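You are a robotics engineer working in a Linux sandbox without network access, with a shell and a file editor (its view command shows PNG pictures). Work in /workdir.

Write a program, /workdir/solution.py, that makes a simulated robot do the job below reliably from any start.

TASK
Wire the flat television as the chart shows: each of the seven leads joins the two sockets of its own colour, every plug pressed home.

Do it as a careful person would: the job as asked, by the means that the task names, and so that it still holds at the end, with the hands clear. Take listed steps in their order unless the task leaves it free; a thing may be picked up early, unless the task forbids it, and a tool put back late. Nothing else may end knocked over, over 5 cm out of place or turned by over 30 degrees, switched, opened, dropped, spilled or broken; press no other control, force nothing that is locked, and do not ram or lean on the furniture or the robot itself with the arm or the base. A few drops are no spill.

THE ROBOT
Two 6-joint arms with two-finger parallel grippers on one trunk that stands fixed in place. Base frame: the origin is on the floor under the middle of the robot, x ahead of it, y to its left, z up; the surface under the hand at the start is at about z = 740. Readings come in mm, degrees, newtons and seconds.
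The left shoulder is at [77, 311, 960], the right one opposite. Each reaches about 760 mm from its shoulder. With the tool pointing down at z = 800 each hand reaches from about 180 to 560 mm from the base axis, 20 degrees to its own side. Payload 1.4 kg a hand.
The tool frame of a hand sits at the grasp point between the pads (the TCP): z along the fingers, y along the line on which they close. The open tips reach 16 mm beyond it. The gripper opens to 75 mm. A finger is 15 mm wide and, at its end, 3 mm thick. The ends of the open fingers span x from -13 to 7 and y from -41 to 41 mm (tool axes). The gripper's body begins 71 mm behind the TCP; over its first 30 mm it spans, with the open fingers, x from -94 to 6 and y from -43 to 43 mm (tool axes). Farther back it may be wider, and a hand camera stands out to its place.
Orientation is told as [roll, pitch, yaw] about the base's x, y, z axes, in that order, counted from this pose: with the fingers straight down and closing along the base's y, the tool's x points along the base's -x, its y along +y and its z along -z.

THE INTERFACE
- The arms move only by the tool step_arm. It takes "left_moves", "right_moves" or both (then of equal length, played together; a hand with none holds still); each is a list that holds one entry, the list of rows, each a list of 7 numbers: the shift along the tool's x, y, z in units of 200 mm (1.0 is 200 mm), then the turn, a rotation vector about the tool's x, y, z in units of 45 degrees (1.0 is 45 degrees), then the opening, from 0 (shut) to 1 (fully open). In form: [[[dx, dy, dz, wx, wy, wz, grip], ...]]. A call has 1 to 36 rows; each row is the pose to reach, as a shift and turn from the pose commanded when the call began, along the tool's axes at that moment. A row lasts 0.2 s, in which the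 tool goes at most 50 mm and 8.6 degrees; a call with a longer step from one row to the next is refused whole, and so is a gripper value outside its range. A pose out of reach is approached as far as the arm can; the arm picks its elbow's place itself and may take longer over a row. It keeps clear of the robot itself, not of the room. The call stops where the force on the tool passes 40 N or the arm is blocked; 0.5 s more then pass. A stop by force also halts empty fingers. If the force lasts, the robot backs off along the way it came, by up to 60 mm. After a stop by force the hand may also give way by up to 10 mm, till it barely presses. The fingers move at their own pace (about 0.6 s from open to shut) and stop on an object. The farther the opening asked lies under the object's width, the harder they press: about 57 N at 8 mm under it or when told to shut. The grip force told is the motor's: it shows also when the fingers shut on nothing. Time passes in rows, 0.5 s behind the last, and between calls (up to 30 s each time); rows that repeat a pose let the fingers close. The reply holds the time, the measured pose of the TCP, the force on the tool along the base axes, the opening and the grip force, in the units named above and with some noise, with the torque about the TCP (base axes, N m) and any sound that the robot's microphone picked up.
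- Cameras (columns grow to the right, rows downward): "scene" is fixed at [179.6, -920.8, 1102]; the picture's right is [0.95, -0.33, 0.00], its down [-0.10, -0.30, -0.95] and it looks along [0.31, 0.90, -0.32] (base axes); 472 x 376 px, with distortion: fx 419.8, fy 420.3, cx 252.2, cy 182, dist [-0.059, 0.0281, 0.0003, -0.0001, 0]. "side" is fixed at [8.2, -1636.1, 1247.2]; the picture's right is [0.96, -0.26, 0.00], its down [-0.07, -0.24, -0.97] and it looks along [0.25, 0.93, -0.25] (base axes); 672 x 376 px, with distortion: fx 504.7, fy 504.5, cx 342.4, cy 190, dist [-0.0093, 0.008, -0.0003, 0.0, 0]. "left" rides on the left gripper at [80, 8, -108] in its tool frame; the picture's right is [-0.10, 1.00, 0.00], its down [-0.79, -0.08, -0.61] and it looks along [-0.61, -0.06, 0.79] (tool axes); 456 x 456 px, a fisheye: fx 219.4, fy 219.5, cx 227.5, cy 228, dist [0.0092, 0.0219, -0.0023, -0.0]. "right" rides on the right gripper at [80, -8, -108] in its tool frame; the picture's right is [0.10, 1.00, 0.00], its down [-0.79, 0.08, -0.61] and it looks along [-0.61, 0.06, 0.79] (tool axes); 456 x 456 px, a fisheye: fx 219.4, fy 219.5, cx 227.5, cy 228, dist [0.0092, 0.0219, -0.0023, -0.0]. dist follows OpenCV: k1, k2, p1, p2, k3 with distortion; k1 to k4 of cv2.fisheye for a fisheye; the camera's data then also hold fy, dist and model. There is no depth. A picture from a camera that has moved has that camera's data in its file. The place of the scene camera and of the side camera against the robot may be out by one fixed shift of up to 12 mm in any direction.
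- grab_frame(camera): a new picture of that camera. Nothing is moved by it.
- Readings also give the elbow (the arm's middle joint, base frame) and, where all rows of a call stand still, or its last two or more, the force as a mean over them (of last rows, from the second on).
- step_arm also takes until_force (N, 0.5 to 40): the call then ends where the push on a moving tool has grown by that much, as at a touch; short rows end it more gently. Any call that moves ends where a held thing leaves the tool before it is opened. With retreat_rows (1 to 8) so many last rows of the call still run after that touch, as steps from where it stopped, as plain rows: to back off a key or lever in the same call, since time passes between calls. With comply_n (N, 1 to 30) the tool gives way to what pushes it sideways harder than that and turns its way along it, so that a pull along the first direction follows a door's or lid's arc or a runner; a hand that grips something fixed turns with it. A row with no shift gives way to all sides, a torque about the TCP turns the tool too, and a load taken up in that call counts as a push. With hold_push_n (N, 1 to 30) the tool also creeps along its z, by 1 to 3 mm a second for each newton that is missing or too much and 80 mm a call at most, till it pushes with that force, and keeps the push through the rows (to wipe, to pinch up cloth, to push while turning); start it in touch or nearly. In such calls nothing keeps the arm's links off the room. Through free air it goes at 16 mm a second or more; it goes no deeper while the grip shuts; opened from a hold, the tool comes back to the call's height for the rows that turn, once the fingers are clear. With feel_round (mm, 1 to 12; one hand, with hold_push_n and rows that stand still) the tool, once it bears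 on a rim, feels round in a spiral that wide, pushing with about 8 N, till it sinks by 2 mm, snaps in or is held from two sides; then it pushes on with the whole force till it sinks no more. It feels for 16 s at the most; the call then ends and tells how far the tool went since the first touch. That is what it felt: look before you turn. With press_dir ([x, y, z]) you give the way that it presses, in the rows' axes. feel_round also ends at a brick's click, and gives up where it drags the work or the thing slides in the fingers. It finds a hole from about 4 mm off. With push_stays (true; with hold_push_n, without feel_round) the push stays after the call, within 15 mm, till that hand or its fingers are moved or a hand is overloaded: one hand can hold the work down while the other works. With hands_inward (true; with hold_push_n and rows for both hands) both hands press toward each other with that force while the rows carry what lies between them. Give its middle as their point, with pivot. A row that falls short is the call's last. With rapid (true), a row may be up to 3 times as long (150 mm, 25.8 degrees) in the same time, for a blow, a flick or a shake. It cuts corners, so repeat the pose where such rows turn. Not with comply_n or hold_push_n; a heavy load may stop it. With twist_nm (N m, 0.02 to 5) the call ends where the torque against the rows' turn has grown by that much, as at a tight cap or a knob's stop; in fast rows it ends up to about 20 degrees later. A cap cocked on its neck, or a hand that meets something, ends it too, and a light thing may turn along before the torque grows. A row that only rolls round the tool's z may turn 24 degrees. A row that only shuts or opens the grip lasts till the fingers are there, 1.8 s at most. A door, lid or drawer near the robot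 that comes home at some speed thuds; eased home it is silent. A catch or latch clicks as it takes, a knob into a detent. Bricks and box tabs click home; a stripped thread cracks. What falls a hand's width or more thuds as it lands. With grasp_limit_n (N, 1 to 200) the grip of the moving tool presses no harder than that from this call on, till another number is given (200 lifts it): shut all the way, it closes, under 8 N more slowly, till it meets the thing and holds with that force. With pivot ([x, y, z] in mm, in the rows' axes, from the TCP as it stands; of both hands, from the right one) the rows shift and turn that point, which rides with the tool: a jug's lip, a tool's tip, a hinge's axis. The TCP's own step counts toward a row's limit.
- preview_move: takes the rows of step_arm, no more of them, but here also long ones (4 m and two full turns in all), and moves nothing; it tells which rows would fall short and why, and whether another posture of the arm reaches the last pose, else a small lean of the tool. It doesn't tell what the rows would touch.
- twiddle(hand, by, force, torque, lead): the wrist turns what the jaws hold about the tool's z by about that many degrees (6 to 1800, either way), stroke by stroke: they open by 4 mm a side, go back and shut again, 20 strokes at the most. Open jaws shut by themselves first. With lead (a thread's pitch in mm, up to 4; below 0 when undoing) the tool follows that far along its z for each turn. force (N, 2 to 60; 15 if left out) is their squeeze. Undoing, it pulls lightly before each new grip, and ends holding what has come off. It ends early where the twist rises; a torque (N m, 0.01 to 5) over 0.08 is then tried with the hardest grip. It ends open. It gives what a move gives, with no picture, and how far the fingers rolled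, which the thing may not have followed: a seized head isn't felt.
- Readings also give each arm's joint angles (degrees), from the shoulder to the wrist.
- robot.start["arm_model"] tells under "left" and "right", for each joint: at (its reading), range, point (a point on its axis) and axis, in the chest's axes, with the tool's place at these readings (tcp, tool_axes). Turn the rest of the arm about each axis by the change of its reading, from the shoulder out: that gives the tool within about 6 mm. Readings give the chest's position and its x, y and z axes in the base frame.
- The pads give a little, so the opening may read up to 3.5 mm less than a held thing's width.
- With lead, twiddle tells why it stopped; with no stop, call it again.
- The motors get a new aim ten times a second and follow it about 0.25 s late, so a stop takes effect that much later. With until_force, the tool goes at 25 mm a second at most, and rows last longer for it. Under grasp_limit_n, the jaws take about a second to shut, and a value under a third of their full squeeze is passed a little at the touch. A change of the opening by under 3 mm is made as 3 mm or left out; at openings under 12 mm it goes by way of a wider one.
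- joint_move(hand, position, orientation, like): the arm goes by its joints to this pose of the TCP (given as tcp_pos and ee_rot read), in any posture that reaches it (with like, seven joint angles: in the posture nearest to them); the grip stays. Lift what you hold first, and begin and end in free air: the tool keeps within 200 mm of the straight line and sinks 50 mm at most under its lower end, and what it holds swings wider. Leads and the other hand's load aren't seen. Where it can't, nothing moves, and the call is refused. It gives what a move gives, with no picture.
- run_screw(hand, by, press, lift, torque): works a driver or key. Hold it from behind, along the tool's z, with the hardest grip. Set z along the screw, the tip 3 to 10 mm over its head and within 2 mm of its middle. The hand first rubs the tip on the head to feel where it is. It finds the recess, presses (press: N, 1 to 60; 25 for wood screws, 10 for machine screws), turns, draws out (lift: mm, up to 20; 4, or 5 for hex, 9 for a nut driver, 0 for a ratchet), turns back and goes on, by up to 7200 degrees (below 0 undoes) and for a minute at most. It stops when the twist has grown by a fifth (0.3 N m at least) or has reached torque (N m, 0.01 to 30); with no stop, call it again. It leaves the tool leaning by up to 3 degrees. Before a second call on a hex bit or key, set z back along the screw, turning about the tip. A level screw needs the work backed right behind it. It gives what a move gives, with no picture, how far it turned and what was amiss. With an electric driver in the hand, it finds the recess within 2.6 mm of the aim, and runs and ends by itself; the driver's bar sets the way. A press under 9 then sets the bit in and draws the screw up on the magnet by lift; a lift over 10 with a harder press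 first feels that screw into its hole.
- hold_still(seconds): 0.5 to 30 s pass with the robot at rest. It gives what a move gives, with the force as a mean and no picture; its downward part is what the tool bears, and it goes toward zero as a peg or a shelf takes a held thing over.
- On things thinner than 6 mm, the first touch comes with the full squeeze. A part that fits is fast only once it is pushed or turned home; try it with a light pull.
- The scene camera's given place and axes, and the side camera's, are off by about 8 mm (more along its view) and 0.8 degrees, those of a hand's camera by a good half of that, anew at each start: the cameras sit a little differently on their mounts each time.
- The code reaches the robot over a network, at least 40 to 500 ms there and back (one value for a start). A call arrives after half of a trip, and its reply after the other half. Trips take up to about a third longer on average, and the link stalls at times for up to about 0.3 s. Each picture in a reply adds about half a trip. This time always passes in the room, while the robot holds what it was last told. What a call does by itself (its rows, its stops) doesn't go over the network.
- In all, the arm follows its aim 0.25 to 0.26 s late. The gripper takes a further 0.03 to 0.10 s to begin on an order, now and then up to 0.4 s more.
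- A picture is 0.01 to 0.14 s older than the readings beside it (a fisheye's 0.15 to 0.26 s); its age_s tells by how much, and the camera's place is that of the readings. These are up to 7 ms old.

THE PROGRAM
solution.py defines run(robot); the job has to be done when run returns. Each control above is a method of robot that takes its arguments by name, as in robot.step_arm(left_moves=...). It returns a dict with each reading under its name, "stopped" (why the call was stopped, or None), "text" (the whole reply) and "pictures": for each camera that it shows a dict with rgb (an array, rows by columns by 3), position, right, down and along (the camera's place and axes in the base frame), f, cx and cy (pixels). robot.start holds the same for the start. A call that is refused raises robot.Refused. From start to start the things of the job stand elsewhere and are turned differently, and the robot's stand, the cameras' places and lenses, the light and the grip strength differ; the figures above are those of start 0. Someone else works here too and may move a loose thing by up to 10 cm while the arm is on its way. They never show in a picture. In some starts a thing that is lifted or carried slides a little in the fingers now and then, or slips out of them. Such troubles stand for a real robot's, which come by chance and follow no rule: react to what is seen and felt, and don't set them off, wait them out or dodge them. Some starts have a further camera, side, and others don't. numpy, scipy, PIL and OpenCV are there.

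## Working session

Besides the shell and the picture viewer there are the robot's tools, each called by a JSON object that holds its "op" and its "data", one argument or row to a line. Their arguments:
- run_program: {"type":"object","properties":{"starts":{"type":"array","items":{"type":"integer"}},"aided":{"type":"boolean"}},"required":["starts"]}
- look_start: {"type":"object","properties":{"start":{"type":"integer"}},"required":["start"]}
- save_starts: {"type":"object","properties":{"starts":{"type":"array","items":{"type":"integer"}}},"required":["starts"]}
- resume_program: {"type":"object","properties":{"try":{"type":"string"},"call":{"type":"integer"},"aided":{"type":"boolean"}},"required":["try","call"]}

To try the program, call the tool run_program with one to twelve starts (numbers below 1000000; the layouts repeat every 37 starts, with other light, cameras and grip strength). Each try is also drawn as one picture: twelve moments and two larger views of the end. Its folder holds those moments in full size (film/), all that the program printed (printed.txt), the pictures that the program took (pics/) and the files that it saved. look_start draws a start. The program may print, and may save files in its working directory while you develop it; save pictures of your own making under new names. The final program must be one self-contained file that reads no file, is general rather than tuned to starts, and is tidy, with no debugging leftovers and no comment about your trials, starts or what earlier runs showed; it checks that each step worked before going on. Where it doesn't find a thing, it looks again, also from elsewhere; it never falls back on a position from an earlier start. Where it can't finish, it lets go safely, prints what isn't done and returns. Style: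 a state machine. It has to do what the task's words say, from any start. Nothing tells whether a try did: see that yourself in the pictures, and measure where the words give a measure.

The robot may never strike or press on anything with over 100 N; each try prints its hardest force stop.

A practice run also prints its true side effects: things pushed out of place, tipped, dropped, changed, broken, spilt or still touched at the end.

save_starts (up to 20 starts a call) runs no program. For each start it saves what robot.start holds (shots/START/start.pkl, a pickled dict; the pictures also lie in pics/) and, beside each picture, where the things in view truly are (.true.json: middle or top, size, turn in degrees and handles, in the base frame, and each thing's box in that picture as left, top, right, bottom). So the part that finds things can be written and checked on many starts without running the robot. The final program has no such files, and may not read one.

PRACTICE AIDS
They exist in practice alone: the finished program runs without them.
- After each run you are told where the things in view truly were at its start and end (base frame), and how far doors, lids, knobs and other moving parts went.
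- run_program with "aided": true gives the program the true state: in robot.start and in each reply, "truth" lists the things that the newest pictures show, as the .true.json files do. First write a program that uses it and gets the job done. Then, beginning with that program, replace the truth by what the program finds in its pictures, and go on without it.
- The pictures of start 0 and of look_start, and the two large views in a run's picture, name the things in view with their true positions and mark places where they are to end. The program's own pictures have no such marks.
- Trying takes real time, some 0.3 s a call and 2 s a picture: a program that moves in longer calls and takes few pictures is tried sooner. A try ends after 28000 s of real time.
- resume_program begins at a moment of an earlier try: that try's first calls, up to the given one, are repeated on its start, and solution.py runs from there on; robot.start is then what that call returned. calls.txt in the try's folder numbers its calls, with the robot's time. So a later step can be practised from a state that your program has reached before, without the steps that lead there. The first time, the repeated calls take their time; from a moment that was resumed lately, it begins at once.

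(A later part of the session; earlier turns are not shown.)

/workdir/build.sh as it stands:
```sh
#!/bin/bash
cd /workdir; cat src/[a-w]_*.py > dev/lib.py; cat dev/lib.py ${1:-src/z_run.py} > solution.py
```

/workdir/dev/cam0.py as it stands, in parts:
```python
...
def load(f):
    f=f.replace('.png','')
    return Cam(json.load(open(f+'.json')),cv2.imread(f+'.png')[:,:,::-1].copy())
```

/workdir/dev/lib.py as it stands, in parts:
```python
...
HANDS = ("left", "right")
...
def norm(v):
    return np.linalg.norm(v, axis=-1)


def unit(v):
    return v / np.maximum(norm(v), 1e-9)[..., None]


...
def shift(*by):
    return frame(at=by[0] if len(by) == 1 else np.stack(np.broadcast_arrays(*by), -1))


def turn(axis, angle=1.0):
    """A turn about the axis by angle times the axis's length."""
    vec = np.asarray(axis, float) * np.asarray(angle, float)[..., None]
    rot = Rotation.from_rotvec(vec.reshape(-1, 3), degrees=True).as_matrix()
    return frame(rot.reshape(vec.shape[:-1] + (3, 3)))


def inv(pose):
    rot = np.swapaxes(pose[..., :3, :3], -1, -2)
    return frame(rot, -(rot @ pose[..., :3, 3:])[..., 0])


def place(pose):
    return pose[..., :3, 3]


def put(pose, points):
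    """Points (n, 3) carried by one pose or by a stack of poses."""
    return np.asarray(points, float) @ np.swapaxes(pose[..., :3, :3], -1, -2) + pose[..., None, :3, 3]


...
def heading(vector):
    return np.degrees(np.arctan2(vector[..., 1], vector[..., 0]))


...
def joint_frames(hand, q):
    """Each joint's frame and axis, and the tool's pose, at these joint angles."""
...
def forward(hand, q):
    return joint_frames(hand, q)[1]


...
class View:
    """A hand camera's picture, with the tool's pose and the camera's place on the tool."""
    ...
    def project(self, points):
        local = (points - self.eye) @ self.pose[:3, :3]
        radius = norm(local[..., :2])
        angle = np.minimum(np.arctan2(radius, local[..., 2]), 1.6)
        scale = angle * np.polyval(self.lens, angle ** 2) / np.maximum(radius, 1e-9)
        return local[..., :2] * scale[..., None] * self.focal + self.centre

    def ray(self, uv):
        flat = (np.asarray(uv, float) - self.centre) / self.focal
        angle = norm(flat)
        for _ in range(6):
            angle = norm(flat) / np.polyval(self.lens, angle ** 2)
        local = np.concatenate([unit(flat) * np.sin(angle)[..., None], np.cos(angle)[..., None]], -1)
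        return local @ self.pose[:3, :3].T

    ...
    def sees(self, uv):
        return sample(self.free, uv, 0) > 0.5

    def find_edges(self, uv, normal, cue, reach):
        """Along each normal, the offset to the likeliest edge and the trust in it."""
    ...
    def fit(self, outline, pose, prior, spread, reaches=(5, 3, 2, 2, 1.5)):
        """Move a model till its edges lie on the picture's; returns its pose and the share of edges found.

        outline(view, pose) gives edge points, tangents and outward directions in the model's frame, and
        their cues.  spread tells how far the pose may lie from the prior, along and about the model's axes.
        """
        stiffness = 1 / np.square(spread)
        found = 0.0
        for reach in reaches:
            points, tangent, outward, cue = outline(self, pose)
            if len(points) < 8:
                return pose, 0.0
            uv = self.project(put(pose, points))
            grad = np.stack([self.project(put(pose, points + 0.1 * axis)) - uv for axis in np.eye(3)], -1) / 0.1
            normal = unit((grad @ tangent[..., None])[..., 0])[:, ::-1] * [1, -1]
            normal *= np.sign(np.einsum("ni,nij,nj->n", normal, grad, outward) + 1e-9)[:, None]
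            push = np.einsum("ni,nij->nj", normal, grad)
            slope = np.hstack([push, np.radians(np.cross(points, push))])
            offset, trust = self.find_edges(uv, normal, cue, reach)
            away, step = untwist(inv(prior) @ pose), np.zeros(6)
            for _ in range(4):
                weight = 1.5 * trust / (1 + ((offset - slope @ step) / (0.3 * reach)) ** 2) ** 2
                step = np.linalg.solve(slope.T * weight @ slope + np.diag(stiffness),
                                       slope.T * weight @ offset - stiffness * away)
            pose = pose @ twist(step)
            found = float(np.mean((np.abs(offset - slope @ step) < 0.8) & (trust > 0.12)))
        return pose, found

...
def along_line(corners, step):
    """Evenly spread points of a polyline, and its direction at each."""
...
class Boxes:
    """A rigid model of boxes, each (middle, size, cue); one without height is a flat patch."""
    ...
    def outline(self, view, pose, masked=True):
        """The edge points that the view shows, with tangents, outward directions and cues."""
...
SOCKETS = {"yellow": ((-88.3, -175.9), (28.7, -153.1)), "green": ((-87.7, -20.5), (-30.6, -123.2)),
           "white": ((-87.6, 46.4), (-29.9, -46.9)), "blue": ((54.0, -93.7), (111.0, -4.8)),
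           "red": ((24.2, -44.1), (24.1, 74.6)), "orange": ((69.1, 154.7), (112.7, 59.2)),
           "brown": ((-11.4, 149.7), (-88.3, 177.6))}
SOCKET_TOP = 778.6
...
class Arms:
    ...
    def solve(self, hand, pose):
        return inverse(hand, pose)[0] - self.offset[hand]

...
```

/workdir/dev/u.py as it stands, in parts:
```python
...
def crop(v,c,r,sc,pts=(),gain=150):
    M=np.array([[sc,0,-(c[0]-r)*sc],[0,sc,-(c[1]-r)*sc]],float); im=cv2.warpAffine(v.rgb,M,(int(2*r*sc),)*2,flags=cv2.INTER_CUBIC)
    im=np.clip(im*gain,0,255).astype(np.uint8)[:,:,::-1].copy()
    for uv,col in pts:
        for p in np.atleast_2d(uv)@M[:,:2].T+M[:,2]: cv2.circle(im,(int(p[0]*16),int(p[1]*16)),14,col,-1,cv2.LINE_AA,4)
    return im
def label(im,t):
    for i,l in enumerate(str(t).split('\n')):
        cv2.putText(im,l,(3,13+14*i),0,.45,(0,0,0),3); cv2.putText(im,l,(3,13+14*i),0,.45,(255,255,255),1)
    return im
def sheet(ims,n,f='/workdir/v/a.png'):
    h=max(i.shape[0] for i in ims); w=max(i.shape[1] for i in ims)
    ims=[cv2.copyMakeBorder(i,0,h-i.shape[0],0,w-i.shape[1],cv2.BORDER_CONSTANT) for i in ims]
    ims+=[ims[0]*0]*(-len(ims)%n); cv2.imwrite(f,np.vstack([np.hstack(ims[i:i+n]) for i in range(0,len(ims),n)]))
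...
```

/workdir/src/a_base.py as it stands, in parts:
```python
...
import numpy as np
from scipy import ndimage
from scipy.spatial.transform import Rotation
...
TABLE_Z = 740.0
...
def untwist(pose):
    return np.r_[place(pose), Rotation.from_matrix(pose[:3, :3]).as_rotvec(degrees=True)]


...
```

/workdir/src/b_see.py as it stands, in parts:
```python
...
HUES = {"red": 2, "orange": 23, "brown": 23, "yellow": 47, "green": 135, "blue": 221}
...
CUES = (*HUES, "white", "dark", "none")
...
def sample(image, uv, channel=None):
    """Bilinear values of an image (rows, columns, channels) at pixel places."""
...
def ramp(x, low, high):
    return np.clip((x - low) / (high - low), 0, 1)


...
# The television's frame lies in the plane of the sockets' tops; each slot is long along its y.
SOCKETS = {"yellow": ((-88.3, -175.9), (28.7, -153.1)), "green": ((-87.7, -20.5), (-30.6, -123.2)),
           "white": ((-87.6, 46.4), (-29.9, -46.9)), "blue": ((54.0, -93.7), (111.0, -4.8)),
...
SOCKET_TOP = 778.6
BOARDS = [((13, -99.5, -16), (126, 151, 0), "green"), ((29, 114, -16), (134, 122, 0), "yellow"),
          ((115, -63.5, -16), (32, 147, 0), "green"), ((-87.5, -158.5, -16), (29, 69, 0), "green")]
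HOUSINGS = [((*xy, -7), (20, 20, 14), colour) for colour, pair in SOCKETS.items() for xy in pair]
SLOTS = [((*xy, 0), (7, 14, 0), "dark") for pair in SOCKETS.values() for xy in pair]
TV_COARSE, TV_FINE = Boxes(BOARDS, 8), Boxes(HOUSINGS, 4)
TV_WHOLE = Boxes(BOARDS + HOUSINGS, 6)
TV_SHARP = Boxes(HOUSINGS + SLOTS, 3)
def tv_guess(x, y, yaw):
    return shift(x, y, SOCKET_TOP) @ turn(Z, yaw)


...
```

View /workdir/v/a.png

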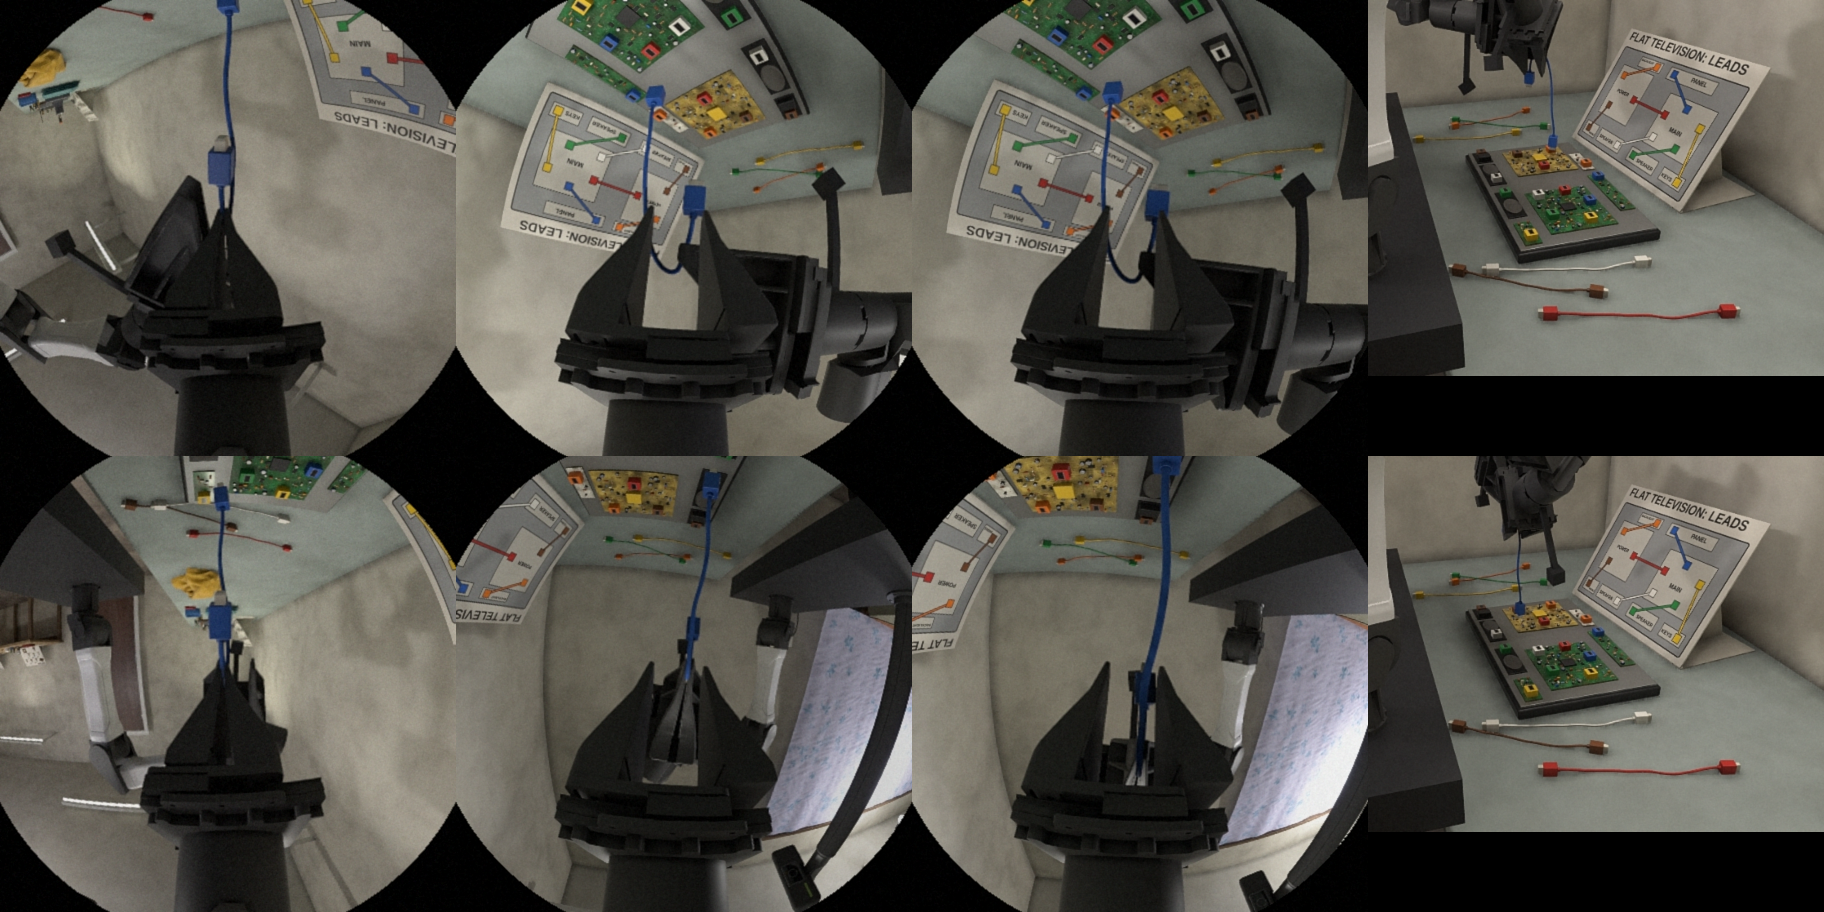

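```bash
cd /workdir/dev; cat > t.py <<'E'
from u import *
R=pickle.load(open('R.pkl','rb')); print(len(R),R[0].keys())
def view(d): return View(d['pic'],forward(d['h'],d['q']),d['mount'],d['gap'],d['bal'])
c=[]
for d in R:
    v=view(d)
    for col,pair in SOCKETS.items():
        for xy in pair:
            p=put(d['tv'],[(*xy,0)])[0]; uv=v.project(p)
            if v.sees(uv) and norm(uv-v.centre)<190: c.append((norm(p-v.eye),d,col,p,uv,np.degrees(np.arcsin(unit(v.eye-p)@d['tv'][:3,2]))))
c.sort(key=lambda t:t[0]); ims=[]
for dist,d,col,p,uv,el in c[:60:3]+[t for t in c if t[5]>55][:12]:
    v=view(d); r=22*219/dist
    ims.append(label(crop(v,uv,r,100/r),f"{d['s']} {col} {dist:.0f} {el:.0f}"))
sheet(ims,8)
E
python t.py
```

```text
114 dict_keys(['h', 'tag', 'pic', 'q', 'aim', 'gap', 'mount', 'bal', 's', 'tv', 'f', 'n'])
```

View /workdir/v/a.png

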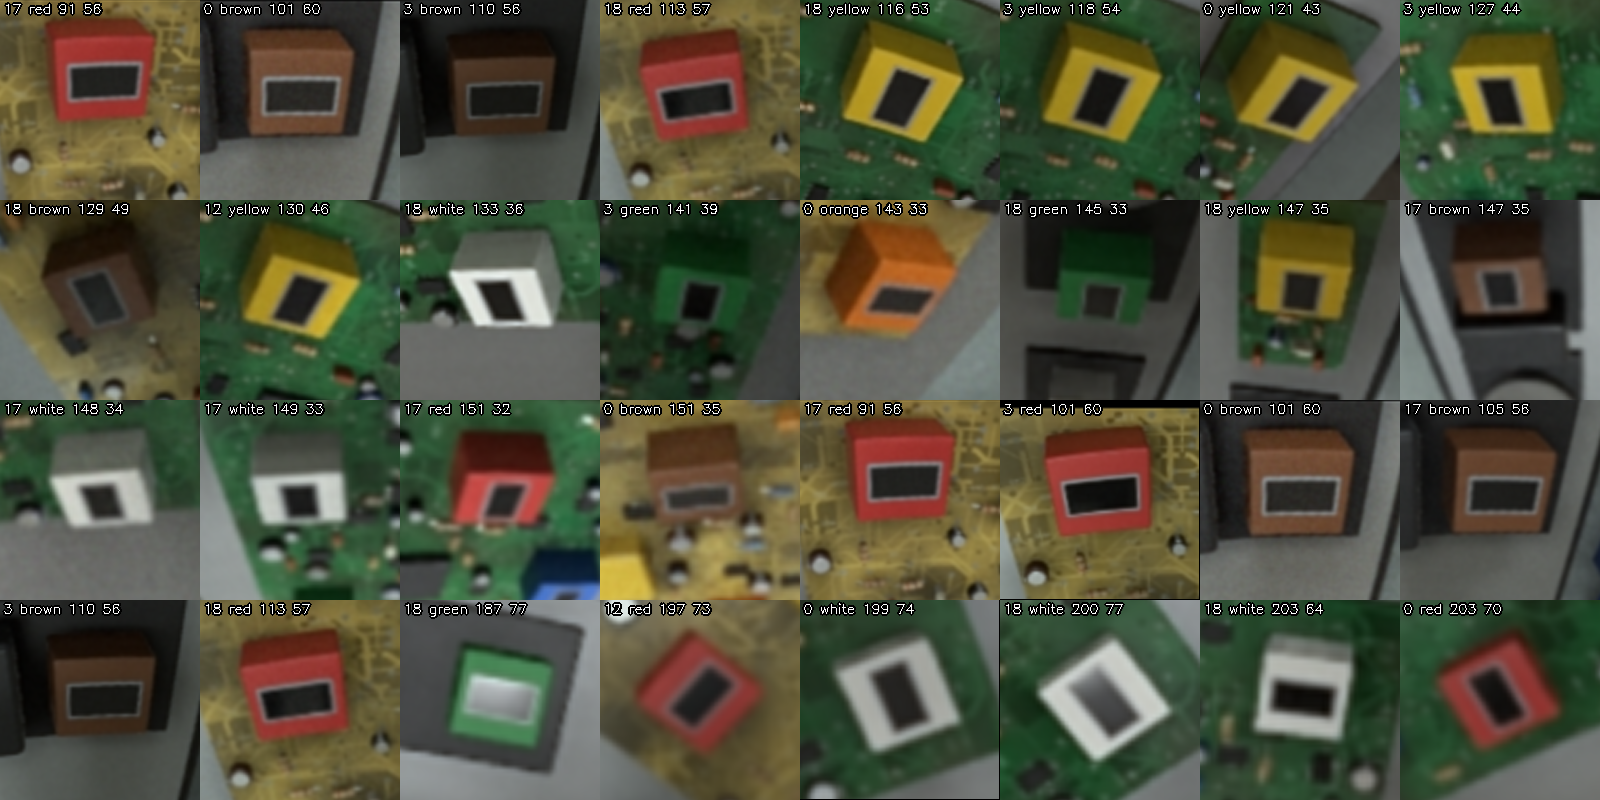

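```bash
cd /workdir/dev; cat > ba3.py <<'E'
from u import *
import lib
R=pickle.load(open('R.pkl','rb'))
def view(d): return View(d['pic'],forward(d['h'],d['q']),d['mount'],d['gap'],d['bal'])
V=[view(d) for d in R]
cols=[c for c,p in SOCKETS.items() for _ in p]
x0=np.r_[np.array([(*xy,0) for p in SOCKETS.values() for xy in p]).ravel(),20,20,14,7,14]
sd=np.r_[np.tile([1,1,1],14),3,3,3,2,2]; x=x0.copy()
def model(x):
    S=x[:42].reshape(14,3); return Boxes([(s-[0,0,x[44]/2],x[42:45],c) for s,c in zip(S,cols)]+[(s,(x[45],x[46],0),'dark') for s in S],2.5)
for it,reach in enumerate((3,3,2,2,2,1.5,1.5,1.5)):
    M=model(x); H=np.diag(1/sd**2); g=(x0-x)/sd**2; fs=[]
    for d,v in zip(R,V):
        d['tv'],f=v.fit(M.outline,d['tv'],d['tv'],[10,10,10,3,3,3],(reach,reach)); pose=d['tv']; fs.append(f); d['f']=f
        if f<.3: continue
        points,tangent,outward,cue=M.outline(v,pose)
        own=M.owner[np.argmin(norm(points[:,None]-M.points),1)]
        uv=v.project(put(pose,points)); grad=np.stack([v.project(put(pose,points+.1*a))-uv for a in np.eye(3)],-1)/.1
        normal=unit((grad@tangent[...,None])[...,0])[:,::-1]*[1,-1]; normal*=np.sign(np.einsum("ni,nij,nj->n",normal,grad,outward)+1e-9)[:,None]
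        push=np.einsum("ni,nij->nj",normal,grad); A=np.hstack([push,np.radians(np.cross(points,push))])
        off,tr=v.find_edges(uv,normal,cue,reach); w=tr/(1+(off/(.3*reach))**2)**2*.3
        B=np.zeros((len(uv),47)); n=np.arange(len(uv)); rel=(points-M.middle[own])/np.maximum(M.half[own],1e-6); hs=own<14
        for k in range(3): B[n,3*(own%14)+k]=push[:,k]
        for k in range(2): B[:,42+k]=hs*push[:,k]*rel[:,k]/2; B[:,45+k]=~hs*push[:,k]*rel[:,k]/2
        B[:,44]=hs*push[:,2]*(rel[:,2]-1)/2
        Ai=np.linalg.inv(A.T*w@A+np.eye(6)*1e-3); C=B.T*w@A
        H+=B.T*w@B-C@Ai@C.T; g+=B.T*w@off-C@Ai@(A.T*w@off)
    x+=np.linalg.solve(H,g); print(it,np.mean(fs).round(3),x[42:])
print(np.c_[x[:42].reshape(14,3),(x-x0)[:42].reshape(14,3)])
pickle.dump(R,open('R2.pkl','wb')); np.save('x.npy',x)
E
time python ba3.py
```

```text
0 0.518 [19.18 19.31 13.27  6.76 13.17]
1 0.635 [18.72 18.89 12.2   6.66 12.75]
2 0.781 [18.57 18.75 11.81  6.6  12.61]
3 0.823 [18.5  18.67 11.62  6.56 12.53]
4 0.834 [18.47 18.64 11.52  6.54 12.49]
5 0.836 [18.46 18.62 11.48  6.52 12.46]
6 0.837 [18.46 18.62 11.46  6.51 12.45]
7 0.837 [18.46 18.61 11.44  6.5  12.44]
[[ -88.25 -175.46   -0.1     0.05    0.44   -0.1 ]
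 [  28.66 -152.76   -0.     -0.04    0.34   -0.  ]
 [ -88.07  -21.15   -0.22   -0.37   -0.65   -0.22]
 [ -30.71 -123.02   -0.05   -0.11    0.18   -0.05]
 [ -87.91   45.34    0.06   -0.31   -1.06    0.06]
 [ -30.6   -46.85    0.11   -0.7     0.05    0.11]
 [  53.52  -93.51    0.05   -0.48    0.19    0.05]
 [ 112.25   -4.48   -0.1     1.25    0.32   -0.1 ]
 [  23.92  -44.      0.1    -0.28    0.1     0.1 ]
 [  24.14   75.02    0.05    0.04    0.42    0.05]
 [  68.89  154.33    0.12   -0.21   -0.37    0.12]
 [ 114.37   59.99    0.22    1.67    0.79    0.22]
 [ -12.46  149.36   -0.05   -1.06   -0.34   -0.05]
 [ -87.75  177.19   -0.18    0.55   -0.41   -0.18]]
real	0m43.197s
user	1m23.592s
sys	0m1.232s
```

```bash
cd /workdir/dev; cat > kf.py <<'E'
from u import *
from scipy.optimize import least_squares
R=[d for d in pickle.load(open('R2.pkl','rb')) if d['f']>.55]; print(len(R))
SS=sorted({d['s'] for d in R})
def grav(h,q):
    J,T=joint_frames(h,q); at=[j[0] for j in J]
    ms=[(1,(at[1]+at[2])/2,.8),(2,(at[2]+at[3])/2,.8),(3,at[4],.4),(5,put(T,[(-44,0,-110)])[0],.9)]
    return np.array([sum(np.cross(p-a,[0,0,-9.81*m])@ax/1000 for k,p,m in ms if k>=j) for j,(a,ax) in enumerate(J)])
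for d in R:
    d['rel']=inv(forward(d['h'],d['q'])@d['mount'])@d['tv']; d['g']=grav(d['h'],d['q']); d['lag']=d['aim']-d['q']
    v=View(d['pic'],forward(d['h'],d['q']),d['mount'],d['gap'],d['bal'])
Q={h:np.array([d['q'] for d in R if d['h']==h]) for h in HANDS}
def res(x,mode,raw=False):
    out=[]; sc=1+x[0]/100; z=SOCKET_TOP+x[1]
    for h in HANDS:
        D=[d for d in R if d['h']==h]; k=np.array([SS.index(d['s']) for d in D]); P=x[20:].reshape(len(SS),-1)[k]
        G=np.array([d['g'] for d in D]); L=np.array([d['lag'] for d in D]); i=HANDS.index(h)
        dq=P[:,3+6*i:9+6*i]+G*x[2:8]*('g' in mode)*(1+P[:,15:16]*('s' in mode))+np.tanh(G/.1)*x[8:14]*('b' in mode)-np.tanh(L/.3)*x[14:20]*('l' in mode)
        rel=np.array([d['rel'] for d in D]); rel[:,:3,3]*=sc
        cam=forward(h,Q[h]+dq)@np.array([d['mount'] for d in D])
        tv=shift(P[:,0],P[:,1],z)@turn(Z,P[:,2]); true=tv@inv(rel)
        e=np.c_[place(cam)-place(true),Rotation.from_matrix(cam[:,:3,:3]@np.swapaxes(true[:,:3,:3],1,2)).as_rotvec(degrees=True)]
        out.append(e)
    e=np.vstack(out)
    if raw: return e
    P=x[20:].reshape(len(SS),-1)
    return np.r_[(e/[1.5,1.5,1.5,.4,.4,.4]).ravel(),x[:2]/[3,5],x[2:20]/3,P[:,3:15].ravel()/2.5,P[:,15]/.3]
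x0=np.zeros(20+16*len(SS))
for i,s in enumerate(SS):
    d=[d for d in R if d['s']==s][0]; x0[20+16*i:23+16*i]=*place(d['tv'])[:2],heading(d['tv'][:3,0])
print(res(x0,'',True).std(0))
for mode in ('','g','gb','gbl','gbls'):
    s=least_squares(res,x0,args=(mode,),loss='soft_l1'); x=s.x; print(mode,res(x,mode,True).std(0),x[:2],x[2:8],x[8:14],x[14:20])
    if mode in('gb',): print(x[20:].reshape(len(SS),-1))
print(np.array([d['g'] for d in R]).mean(0),np.array([d['g'] for d in R]).std(0))
E
time python kf.py
```

```text
113
[11.98 13.78  3.44  2.07  3.17  1.2 ]
 [1.45 1.61 1.14 0.41 0.39 0.55] [1.19 0.36] [-0.  0.  0. -0.  0. -0.] [ 0.  0. -0. -0.  0. -0.] [-0. -0. -0.  0.  0. -0.]
g [1.4  1.51 1.07 0.37 0.38 0.54] [1.25 1.78] [-0.    0.04  0.09  0.77  0.85  0.  ] [-0. -0.  0. -0. -0.  0.] [-0. -0. -0. -0.  0.  0.]
gb [1.39 1.52 1.09 0.33 0.39 0.52] [1.22 1.71] [ 0.    0.05  0.06  0.56 -2.4   0.  ] [ 0.   -0.54  0.1   0.18  0.79 -0.  ] [-0.  0.  0.  0.  0.  0.]
[[425.22  -7.99  -9.55  -0.45   0.22   0.09   1.66   0.42   1.22   0.9   -0.14   0.06   0.52   1.46  -2.14   0.  ]
 [382.47 104.24  -3.02   1.75  -0.29  -0.22  -1.48   0.89   0.11   0.18   0.52  -0.55   1.26   3.89  -2.43   0.  ]
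 [447.84  73.25   6.57  -0.16   0.03   0.17   1.91  -0.69   1.05  -0.73  -1.26   2.11   0.22  -0.97  -1.2    0.  ]
 [483.19  28.26  -1.64   3.28  -0.02  -1.06  -5.09   0.26   0.6   -4.38   0.36   0.02   2.91  -0.89   2.01  -0.  ]
 [438.08  13.02  -2.14   0.33  -0.14   0.32   2.67   2.62   0.4   -1.3    0.58  -0.43   2.8   -3.11   1.06  -0.  ]
 [360.8  124.28   2.02   1.47  -0.26  -0.44  -2.73   0.73   1.2   -0.49  -0.09   0.4   -1.47   2.7   -2.3    0.  ]]
gbl [1.25 1.2  1.   0.3  0.34 0.47] [1.08 1.22] [-0.    0.06  0.14  0.07 -1.62 -0.  ] [-0.   -0.37 -0.49  0.15  0.58  0.  ] [ 0.24  0.08 -0.01  0.2   0.1   0.22]
gbls [1.26 1.22 1.   0.29 0.34 0.46] [1.08 1.12] [-0.    0.06  0.15  0.   -2.    0.  ] [ 0.   -0.32 -0.53  0.18  0.68  0.  ] [ 0.24  0.08 -0.01  0.21  0.09  0.22]
[0.   7.87 4.28 0.44 0.14 0.  ] [0.   1.71 0.34 0.26 0.16 0.  ]
real	0m16.936s
user	0m31.333s
sys	0m0.163s
```

```bash
cd /workdir/dev; python - <<'E'
import numpy as np,re
x=np.load('x.npy'); S=(x[:42].reshape(14,3)[:,:2]*1.012).round(1)
n=['yellow','green','white','blue','red','orange','brown']
t=[f'"{c}": (({S[2*i,0]}, {S[2*i,1]}), ({S[2*i+1,0]}, {S[2*i+1,1]}))' for i,c in enumerate(n)]
s=open('../src/b_see.py').read()
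a=s.index('SOCKETS = {'); b=s.index('SOCKET_TOP')
s=s[:a]+'SOCKETS = {'+t[0]+', '+t[1]+',\n           '+t[2]+', '+t[3]+',\n           '+t[4]+', '+t[5]+',\n           '+t[6]+'}\n'+s[b:]
s=s.replace('778.6','779.5').replace('((*xy, -7), (20, 20, 14)','((*xy, -5.8), (18.7, 18.8, 11.6)').replace('(7, 14, 0)','(6.6, 12.6, 0)')
s=s.replace('''[((13, -99.5, -16), (126, 151, 0), "green"), ((29, 114, -16), (134, 122, 0), "yellow"),
          ((115, -63.5, -16), (32, 147, 0), "green"), ((-87.5, -158.5, -16), (29, 69, 0), "green")]''','''[((13, -100, -13), (127, 152, 0), "green"), ((29, 115, -13), (135, 123, 0), "yellow"),
          ((116, -64, -13), (32, 148, 0), "green"), ((-88.5, -160, -13), (29, 70, 0), "green")]''')
open('../src/b_see.py','w').write(s)
E
cd ..; ./build.sh dev/x1.py; cd dev; cat > t.py <<'E'
from u import *
R=pickle.load(open('R2.pkl','rb'))
def view(d): return View(d['pic'],forward(d['h'],d['q']),d['mount'],d['gap'],d['bal'])
ims=[]
for d in R:
    v=view(d); d['tv'],d['f']=v.fit(TV_SHARP.outline,d['tv'],d['tv'],[10,10,10,3,3,3],(4,3,2,2,1.5))
    if d['s'] in(3,15) and d['h']=='left' and d['tag'] in('top','mid'):
        ims.append(label(crop(v,(228,228),228,1,[(v.project(put(d['tv'],TV_WHOLE.outline(v,d['tv'])[0])),(255,0,255))]),f"{d['s']} {d['f']:.2f}"))
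print(np.array([d['f'] for d in R])); pickle.dump(R,open('R3.pkl','wb')); sheet(ims,4)
E
python t.py
```

```text
[0.85 0.91 0.88 0.88 0.9  0.82 0.86 0.74 0.77 0.74 0.88 0.86 0.87 0.92 0.9  0.85 0.82 0.79 0.82 0.82 0.85 0.83 0.94 0.92 0.87 0.88 0.92 0.85 0.91 0.84 0.8  0.91 0.87 0.84 0.79 0.77 0.83 0.85 0.85 0.86 0.89 0.87 0.88
 0.88 0.8  0.85 0.75 0.8  0.77 0.59 0.88 0.79 0.82 0.75 0.81 0.79 0.88 0.92 0.86 0.89 0.89 0.84 0.86 0.76 0.82 0.79 0.85 0.88 0.79 0.82 0.78 0.82 0.81 0.86 0.9  0.86 0.86 0.88 0.8  0.85 0.76 0.78 0.76 0.87 0.83 0.81
 0.88 0.84 0.79 0.76 0.7  0.76 0.76 0.87 0.88 0.89 0.86 0.92 0.9  0.8  0.86 0.82 0.77 0.91 0.89 0.88 0.87 0.85 0.84 0.83 0.84 0.86 0.88 0.88]
```

View /workdir/v/a.png

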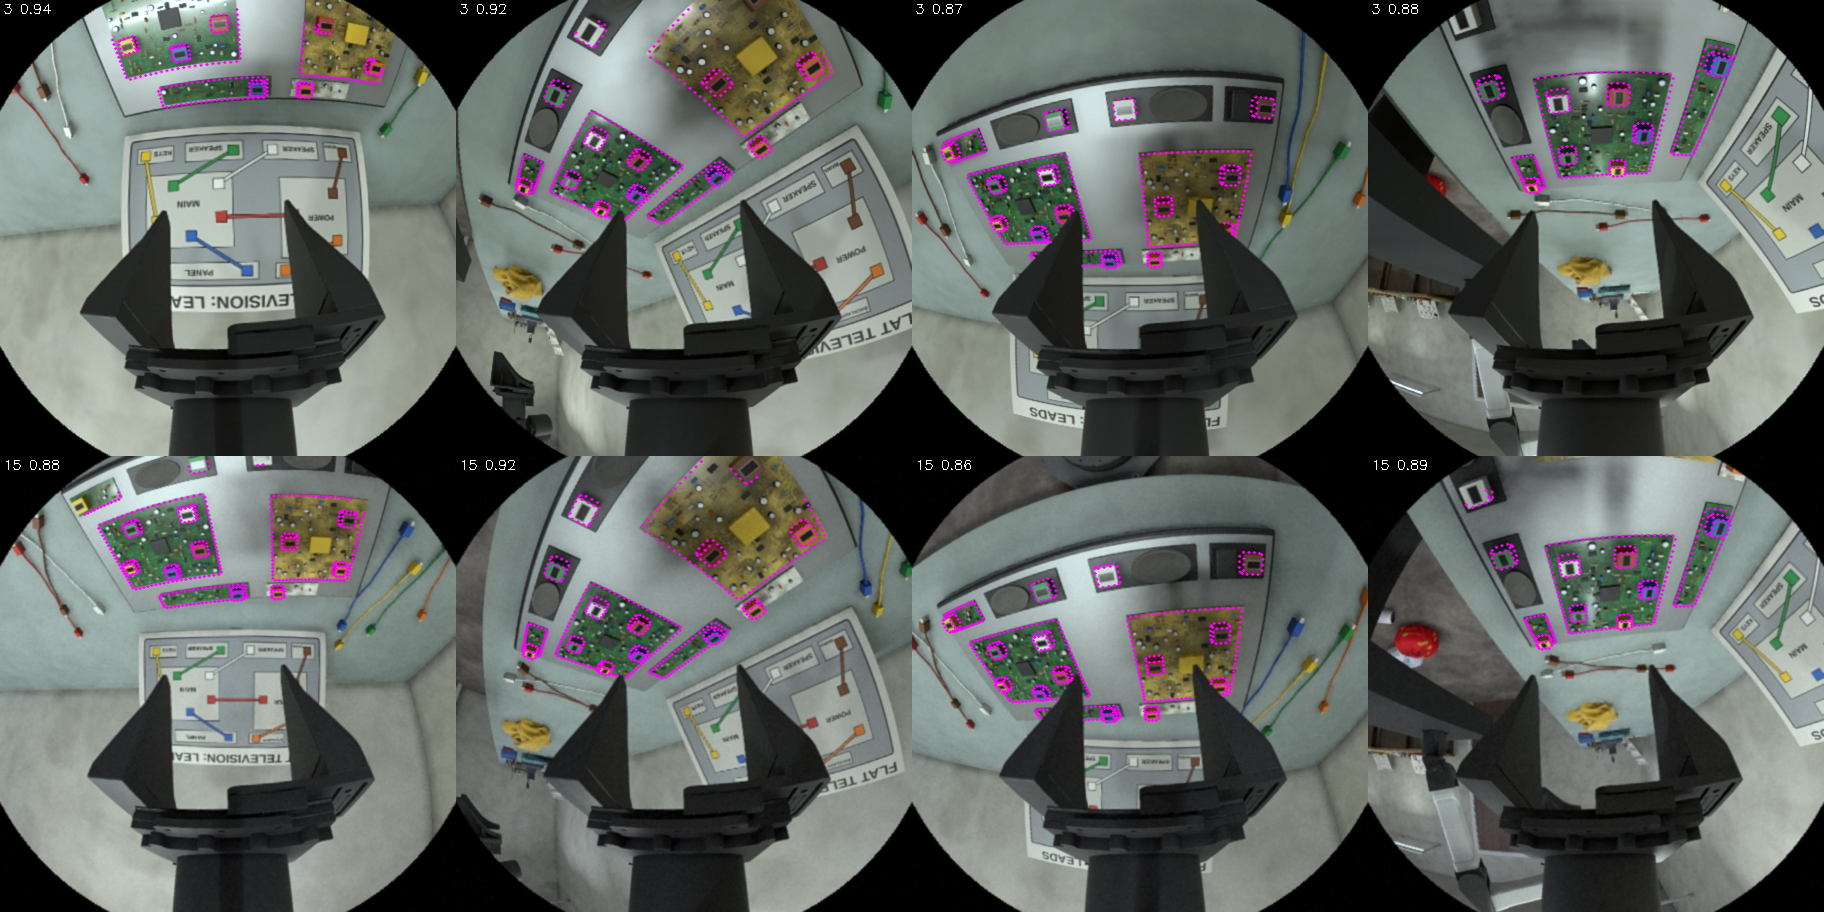

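```bash
cd /workdir/dev; cat > t.py <<'E'
from u import *
from scipy.optimize import least_squares
R=pickle.load(open('R3.pkl','rb'))
def view(d): return View(d['pic'],forward(d['h'],d['q']),d['mount'],d['gap'],d['bal'])
def hit(d,uv,z=-39.5):
    v=view(d); e=put(inv(d['tv']),[v.eye])[0]; r=v.ray(uv)@d['tv'][:3,:3]; return e+r*(z-e[2])/r[2]
g=lambda s:[d for d in R if d['s']==s and d['h']=='left' and d['tag'] in('top','mid')]
a,b=g(3),g(15)
print(hit(a[0],(125,131)),hit(a[0],(360,132)),hit(a[1],(198,238)),hit(a[1],(397,125)),hit(a[3],(349,157)))
print(hit(b[0],(139,177)),hit(b[0],(326,177)),hit(b[1],(211,246)),hit(b[1],(383,153)),hit(b[3],(344,171)))
for d,uv,y in ((b[0],(137,300),-170),(b[1],(447,370),170),(b[2],(100,445),-170)):
    v=view(d); e=put(inv(d['tv']),[v.eye])[0]; r=v.ray(uv)@d['tv'][:3,:3]; print(e+r*(y-e[1])/r[1])
ims=[]
for s in (0,3,12,15,17,18):
  for d in g(s)[:2]:
    v=view(d); C=np.array([(165,-170,-39),(165,170,-39),(290,170,180),(290,-170,180),(165,-170,-39)],float)
    ims.append(label(crop(v,(228,228),228,.9,[(v.project(put(d['tv'],along_line(C,10)[0])),(255,0,255))]),f"{d['s']}"))
sheet(ims,4)
E
python t.py
```

```text
[ 175.88 -229.91  -39.5 ] [207.71 195.12 -39.5 ] [ 173.94 -219.81  -39.5 ] [207.96 186.63 -39.5 ] [ 198.1  -169.65  -39.5 ]
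[ 219.43 -245.46  -39.5 ] [268.75 183.6  -39.5 ] [ 233.25 -259.13  -39.5 ] [255.37 156.99 -39.5 ] [ 220.1  -238.84  -39.5 ]
[ 188.73 -170.    238.85]
[1227.76  170.    565.63]
[ 216.53 -170.    303.39]
```

View /workdir/v/a.png

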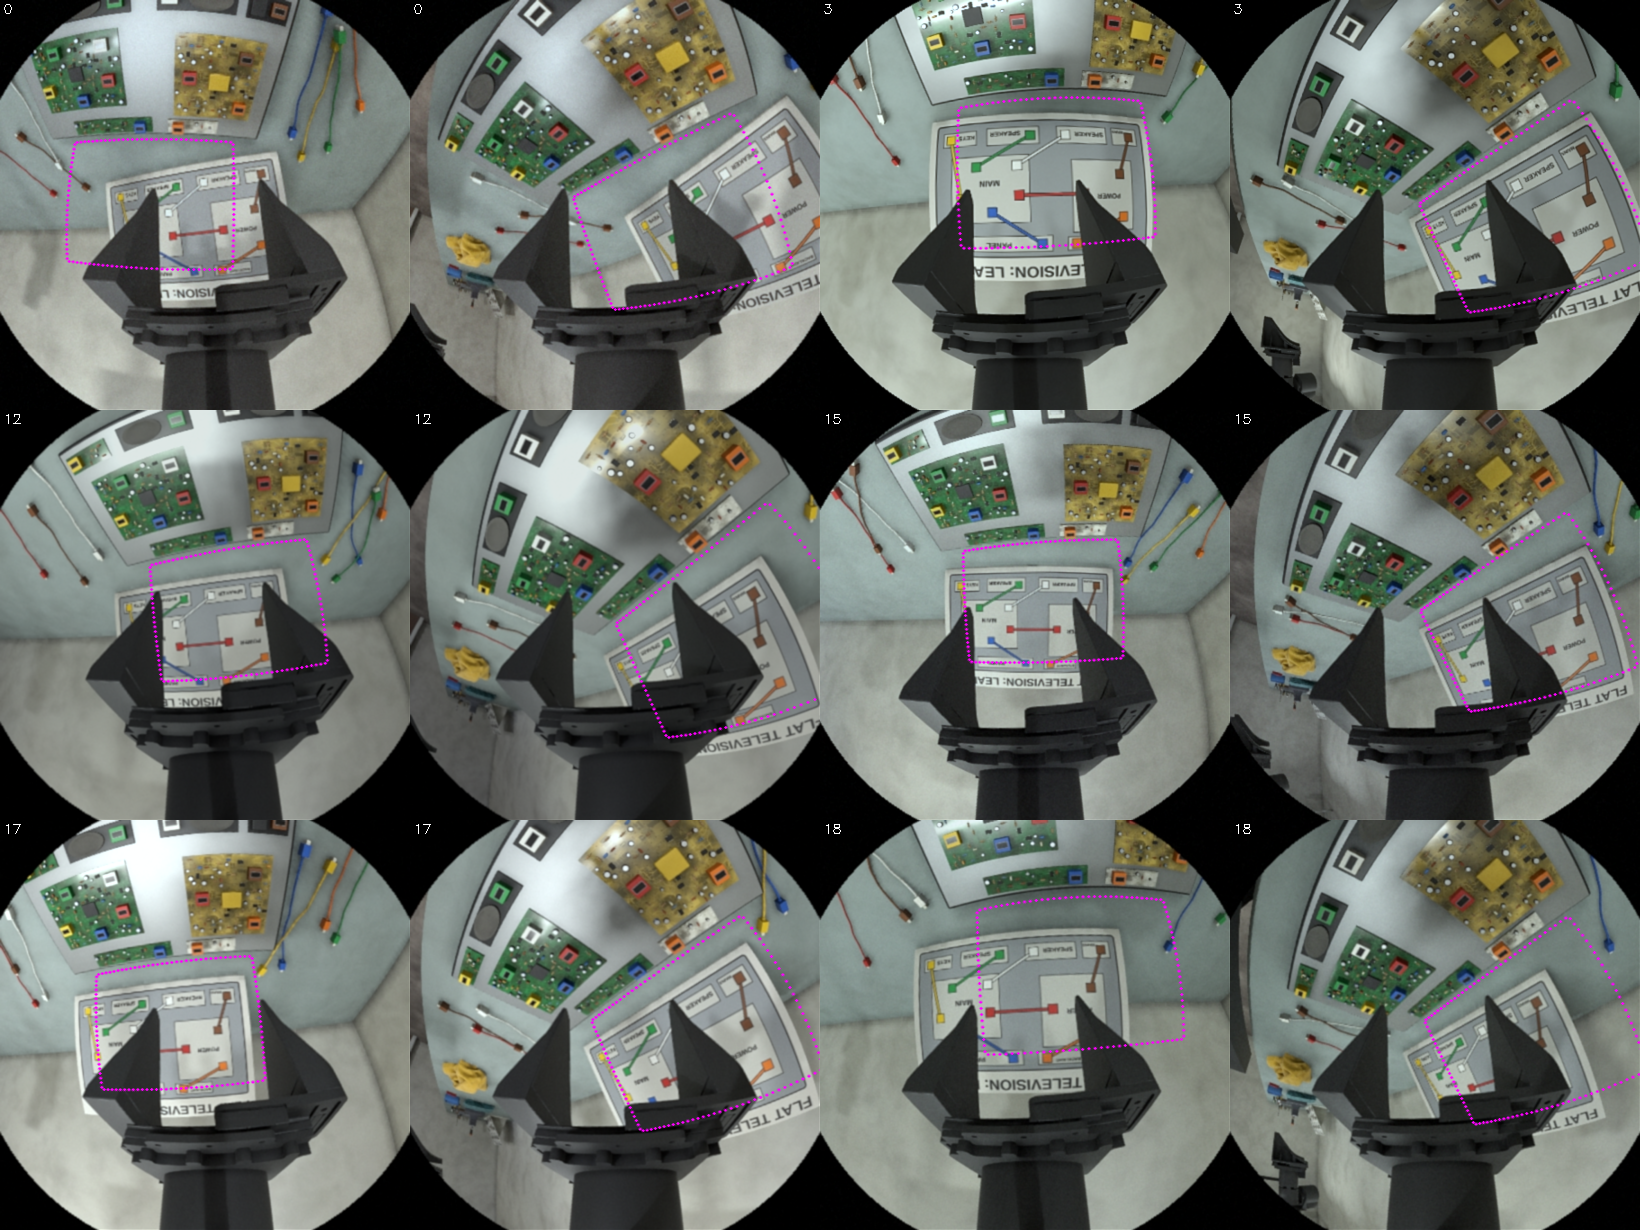

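```bash
cd /workdir; sed -i 's/^from scipy import ndimage$/from scipy import ndimage\nfrom scipy.optimize import least_squares/' src/a_base.py; cat >> src/b_see.py <<'E'

def fit_offsets(sightings, tv):
    """Each arm's joint offsets and the television's pose, from (hand, joints, television in the tool's frame)."""
    def residuals(x):
        errors = [untwist(inv(tv_guess(*x[:3]) @ inv(seen)) @ forward(hand, q + x[3:].reshape(2, 6)[HANDS.index(hand)]))
                  for hand, q, seen in sightings]
        return np.r_[(errors / np.repeat([1.5, 0.4], 3)).ravel(), x[3:] / np.tile([2, 0.8, 0.8, 2.5, 2, 2], 2)]

    x = least_squares(residuals, np.r_[place(tv)[:2], heading(tv[:3, 0]), np.zeros(12)], loss="soft_l1").x
    return dict(zip(HANDS, x[3:].reshape(2, 6))), tv_guess(*x[:3])


# ---------------------------------------------------------------- leads lying about

LEAD_LENGTH = {"brown": 221, "orange": 242, "blue": 243, "white": 245, "green": 243, "red": 256, "yellow": 256}
TRACE_STEP = 7.0


def level(angle):
    """Level unit vectors with these headings."""
    angle = np.radians(angle)
    return np.stack([np.cos(angle), np.sin(angle), np.zeros_like(angle)], -1)


def colour_at(view, colour, points):
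    uv = view.project(points)
    return sample(view.cues, uv, CUES.index(colour)) * view.sees(uv)


def plug_likeness(view, colour, points):
    """How much a plug of this colour seems to lie at each point."""
    ring = level(np.arange(0, 360, 30.0))
    core, around = points[..., None, :] + 4 * ring[::2], points[..., None, :] + 24 * ring
    likeness = np.sort(colour_at(view, colour, core), -1)[..., 1:].mean(-1)
    likeness -= np.sort(colour_at(view, colour, around), -1)[..., 8]
    if colour in ("orange", "brown"):
        chroma = np.ptp(sample(view.rgb, view.project(core)), axis=-1).max(-1)
        chroma /= np.median(sample(view.rgb, view.project(around))[..., 1], -1) + 0.05
        likeness *= ramp(chroma, *((0.45, 0.65) if colour == "orange" else (0.7, 0.5)))
    return ramp(likeness, 0, 0.25 if colour == "white" else 0.6)


def trace_cable(view, colour, plug):
    """The likeliest course of a cable that leaves this plug, up to the other plug, and its score (0 to 1)."""
    angle = np.arange(0, 360, 4.0)
    paths, score = np.tile(plug - 5 * Z, (len(angle), 1, 1)), np.zeros(len(angle))
    steps = round((LEAD_LENGTH[colour] - 5) / TRACE_STEP)
    for step in range(steps):
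        bends = np.array([-16, -7, 0, 7, 16]) if step > 1 else np.zeros(1)
        angle, score = (angle[:, None] + bends).ravel(), (score[:, None] - (bends / 35) ** 2).ravel()
        paths = np.repeat(paths, len(bends), 0)
        head = paths[:, -1] + TRACE_STEP * level(angle)
        paths = np.concatenate([paths, head[:, None]], 1)
        if 1 < step < steps - 2:
            on, left, right = (colour_at(view, colour, head + d * level(angle + 90)) for d in (0, 5, -5))
            score += np.tanh(np.maximum(on - (left + right) / 2, 0) / (0.12 if colour == "white" else 0.3))
            order = np.argsort(-score)
            _, first = np.unique(np.round(np.c_[head[:, :2] / 1.2, angle / 8])[order], axis=0, return_index=True)
            keep = order[np.sort(first)[:250]]
            paths, angle, score = paths[keep], angle[keep], score[keep]
    ends = plug_likeness(view, colour, paths[:, -1, None] + 5 * Z + level(angle)[:, None] * [[-7], [0], [7]]).max(1)
    score = 0.8 * score / (steps - 4) + 0.2 * ends
    return paths[np.argmax(score)], score.max()


def find_lead(view, colour, allowed, height=TABLE_Z):
    """A lying lead's course from plug to plug and its score; allowed(points) tells where to look for a plug."""
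    grid = np.stack(np.meshgrid(np.arange(130, 760, 3.0), np.arange(-700, 740, 3.0), height + 9, indexing="ij"), -1)
    grid = grid[:, :, 0]
    smooth = ndimage.uniform_filter(colour_at(view, colour, grid), 3)
    spots = grid[(smooth > ndimage.uniform_filter(smooth, 13) + 0.06) & allowed(grid)]
    likeness = plug_likeness(view, colour, spots)
    best = None, 0.0
    for _ in range(5):
        if likeness.max(initial=0) < 0.3:
            break
        near = norm(spots - spots[np.argmax(likeness)])
        plug = np.average(spots[near < 16], 0, likeness[near < 16] ** 3)
        path, score = trace_cable(view, colour, plug)
        best = max(best, (path, score), key=lambda found: found[1])
        likeness = likeness * (near > 20)
    return best
E
./build.sh dev/x1.py; cd dev; cat > t.py <<'E'
from u import *
R=pickle.load(open('R3.pkl','rb'))
C={}
for s in (0,3,12,15,17,18):
    D=[d for d in R if d['s']==s]; 
    for d in D: d['seen']=inv(forward(d['h'],d['q']))@d['tv']
    use=[d for d in D if d['tag'] in('top','mid','red0 -90','green1 90')]
    t=time.time(); off,tv=fit_offsets([(d['h'],d['q'],d['seen']) for d in use],use[0]['tv']); C[s]=off,tv
    e=np.array([untwist(inv(tv@inv(d['seen']))@forward(d['h'],d['q']+off[d['h']])) for d in D])
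    print(s,round(time.time()-t,2),np.sqrt((e**2).mean(0)),abs(e).max(0),off['left'],off['right'])
pickle.dump(C,open('C.pkl','wb'))
ims=[]
COL=dict(red=(0,0,255),orange=(0,128,255),brown=(0,40,90),yellow=(0,255,255),green=(0,255,0),blue=(255,0,0),white=(255,0,255))
for s in C:
    off,tv=C[s]; D=pickle.load(open(f'../runs/019_start{s}/D.pkl','rb'))
    tr=json.load(open(f'../shots/{s}/pics/000_scene.true.json'))['things']
    def allowed(p):
        l=(p-place(tv))@tv[:3,:3]; return ~((l[...,0]>-125)&(abs(l[...,1])<np.where(l[...,0]>165,330,210)))
    for h in HANDS:
        d=[d for d in D if d['h']==h and d['tag']=='leads'][-1]
        v=View(d['pic'],forward(h,d['q']+off[h]),d['mount'],d['gap'],d['bal']); pts=[]; o=''
        for c in HUES.keys()|{'white'}:
            t=time.time(); path,sc=find_lead(v,c,allowed)
            if path is None: continue
            o+=f' {c[:3]} {sc:.2f}'
            if sc>.4:
                pts.append((v.project(path),COL[c])); T=[np.array(x['centre']) for x in tr if x['name']==c+' plug']
                if T: o+=str(min((path[0]-x for x in T),key=norm)[:2].round(0))
        print(s,h,round(time.time()-t,2),o); ims.append(crop(v,(228,170),170,1.3,pts))
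sheet(ims,4)
E
python t.py
```

```text
0 0.48 [1.07 1.48 0.83 0.2  0.18 0.21] [2.41 2.75 1.95 0.49 0.48 0.42] [-0.55  0.43  0.11  2.21  0.34  0.89] [ 0.89 -0.06  0.26  0.82  1.56 -2.  ]
3 0.27 [1.59 2.14 1.15 0.3  0.23 0.14] [4.   4.34 2.67 0.55 0.59 0.37] [ 1.71 -0.2  -0.01 -1.17  0.95  0.11] [ 0.64  0.28 -0.19  1.78  4.28 -2.06]
12 0.29 [2.94 2.18 1.6  0.73 0.87 0.76] [9.66 4.14 3.58 1.19 2.98 1.42] [-0.59  0.17  0.54  2.33 -0.4   1.32] [-0.37  0.19 -0.04  1.5  -1.06 -1.49]
15 0.48 [2.21 2.17 1.38 0.77 0.37 0.84] [6.4  3.9  2.57 1.52 0.73 1.66] [ 3.35 -0.29 -0.03 -5.17  0.65  1.65] [-4.19  0.55 -0.13  3.44 -1.    1.35]
17 0.51 [1.33 1.14 0.84 0.26 0.21 0.15] [3.06 2.24 1.57 0.54 0.42 0.37] [0.32 0.08 0.27 3.26 2.68 0.3 ] [-1.44  0.55 -0.05  2.98 -3.1   1.08]
18 0.49 [2.28 2.68 2.01 0.67 0.57 0.82] [6.64 4.63 3.96 1.41 1.   1.92] [ 1.69 -0.35 -0.11 -2.7   1.4   2.31] [-0.4   0.33  0.25 -0.83  2.79 -2.45]
0 left 0.02  ora 0.99[-8.  4.] blu 0.98[-10.   4.] gre 0.92 bro 0.90[-180.  639.] whi 0.86 yel 0.93[-10.   6.]
0 right 0.5  ora 0.29 blu 0.07 gre 0.08 bro 0.74[0. 2.] whi 0.92 yel 0.46[   0. -923.] red 0.94[0. 1.]
3 left 0.31  ora 0.26 blu 0.32 gre 0.98 bro 0.24 whi 0.89 yel 0.44[10. -8.] red 0.08
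3 right 0.48  bro 0.45[-89.  -2.] whi 0.78 yel 0.37 red 0.96[ -3. -11.]
12 left 0.01  ora 0.74[-13.   5.] blu 0.89[-13.   4.] gre 0.90 bro 0.66[-88. 679.] whi 0.80 yel 0.88[-14.   4.]
12 right 0.51  ora 0.28 bro 0.68[-19.  -1.] whi 0.93 yel 0.72[-285. -837.] red 0.98[-5. -3.]
15 left 0.01  ora 0.98[ 29. -20.] blu 0.97[ 26. -25.] gre 0.93 bro 0.92[261. 658.] whi 0.79 yel 0.90[ 27. -28.]
15 right 0.5  bro 0.89[-12. -33.] whi 0.93 yel 0.86[-405. -940.] red 0.96[-13. -36.]
17 left 0.01  ora 0.99[-12.   5.] blu 0.67[-13.   3.] gre 0.96 bro 0.72[ 48. 659.] whi 0.82 yel 0.97[-12.   5.]
17 right 0.52  ora 0.37 blu 0.04 bro 0.90[-5. -3.] whi 0.91 yel 0.51[-267. -818.] red 0.96[-9.  0.]
18 left 0.02  ora 0.24 blu 0.99[15. -7.] gre 0.74 bro 0.27 whi 0.94 yel 0.39
18 right 0.54  bro 0.56[ -0. -18.] whi 0.95 yel 0.44[ 139. -901.] red 0.99[ -1. -18.]
```

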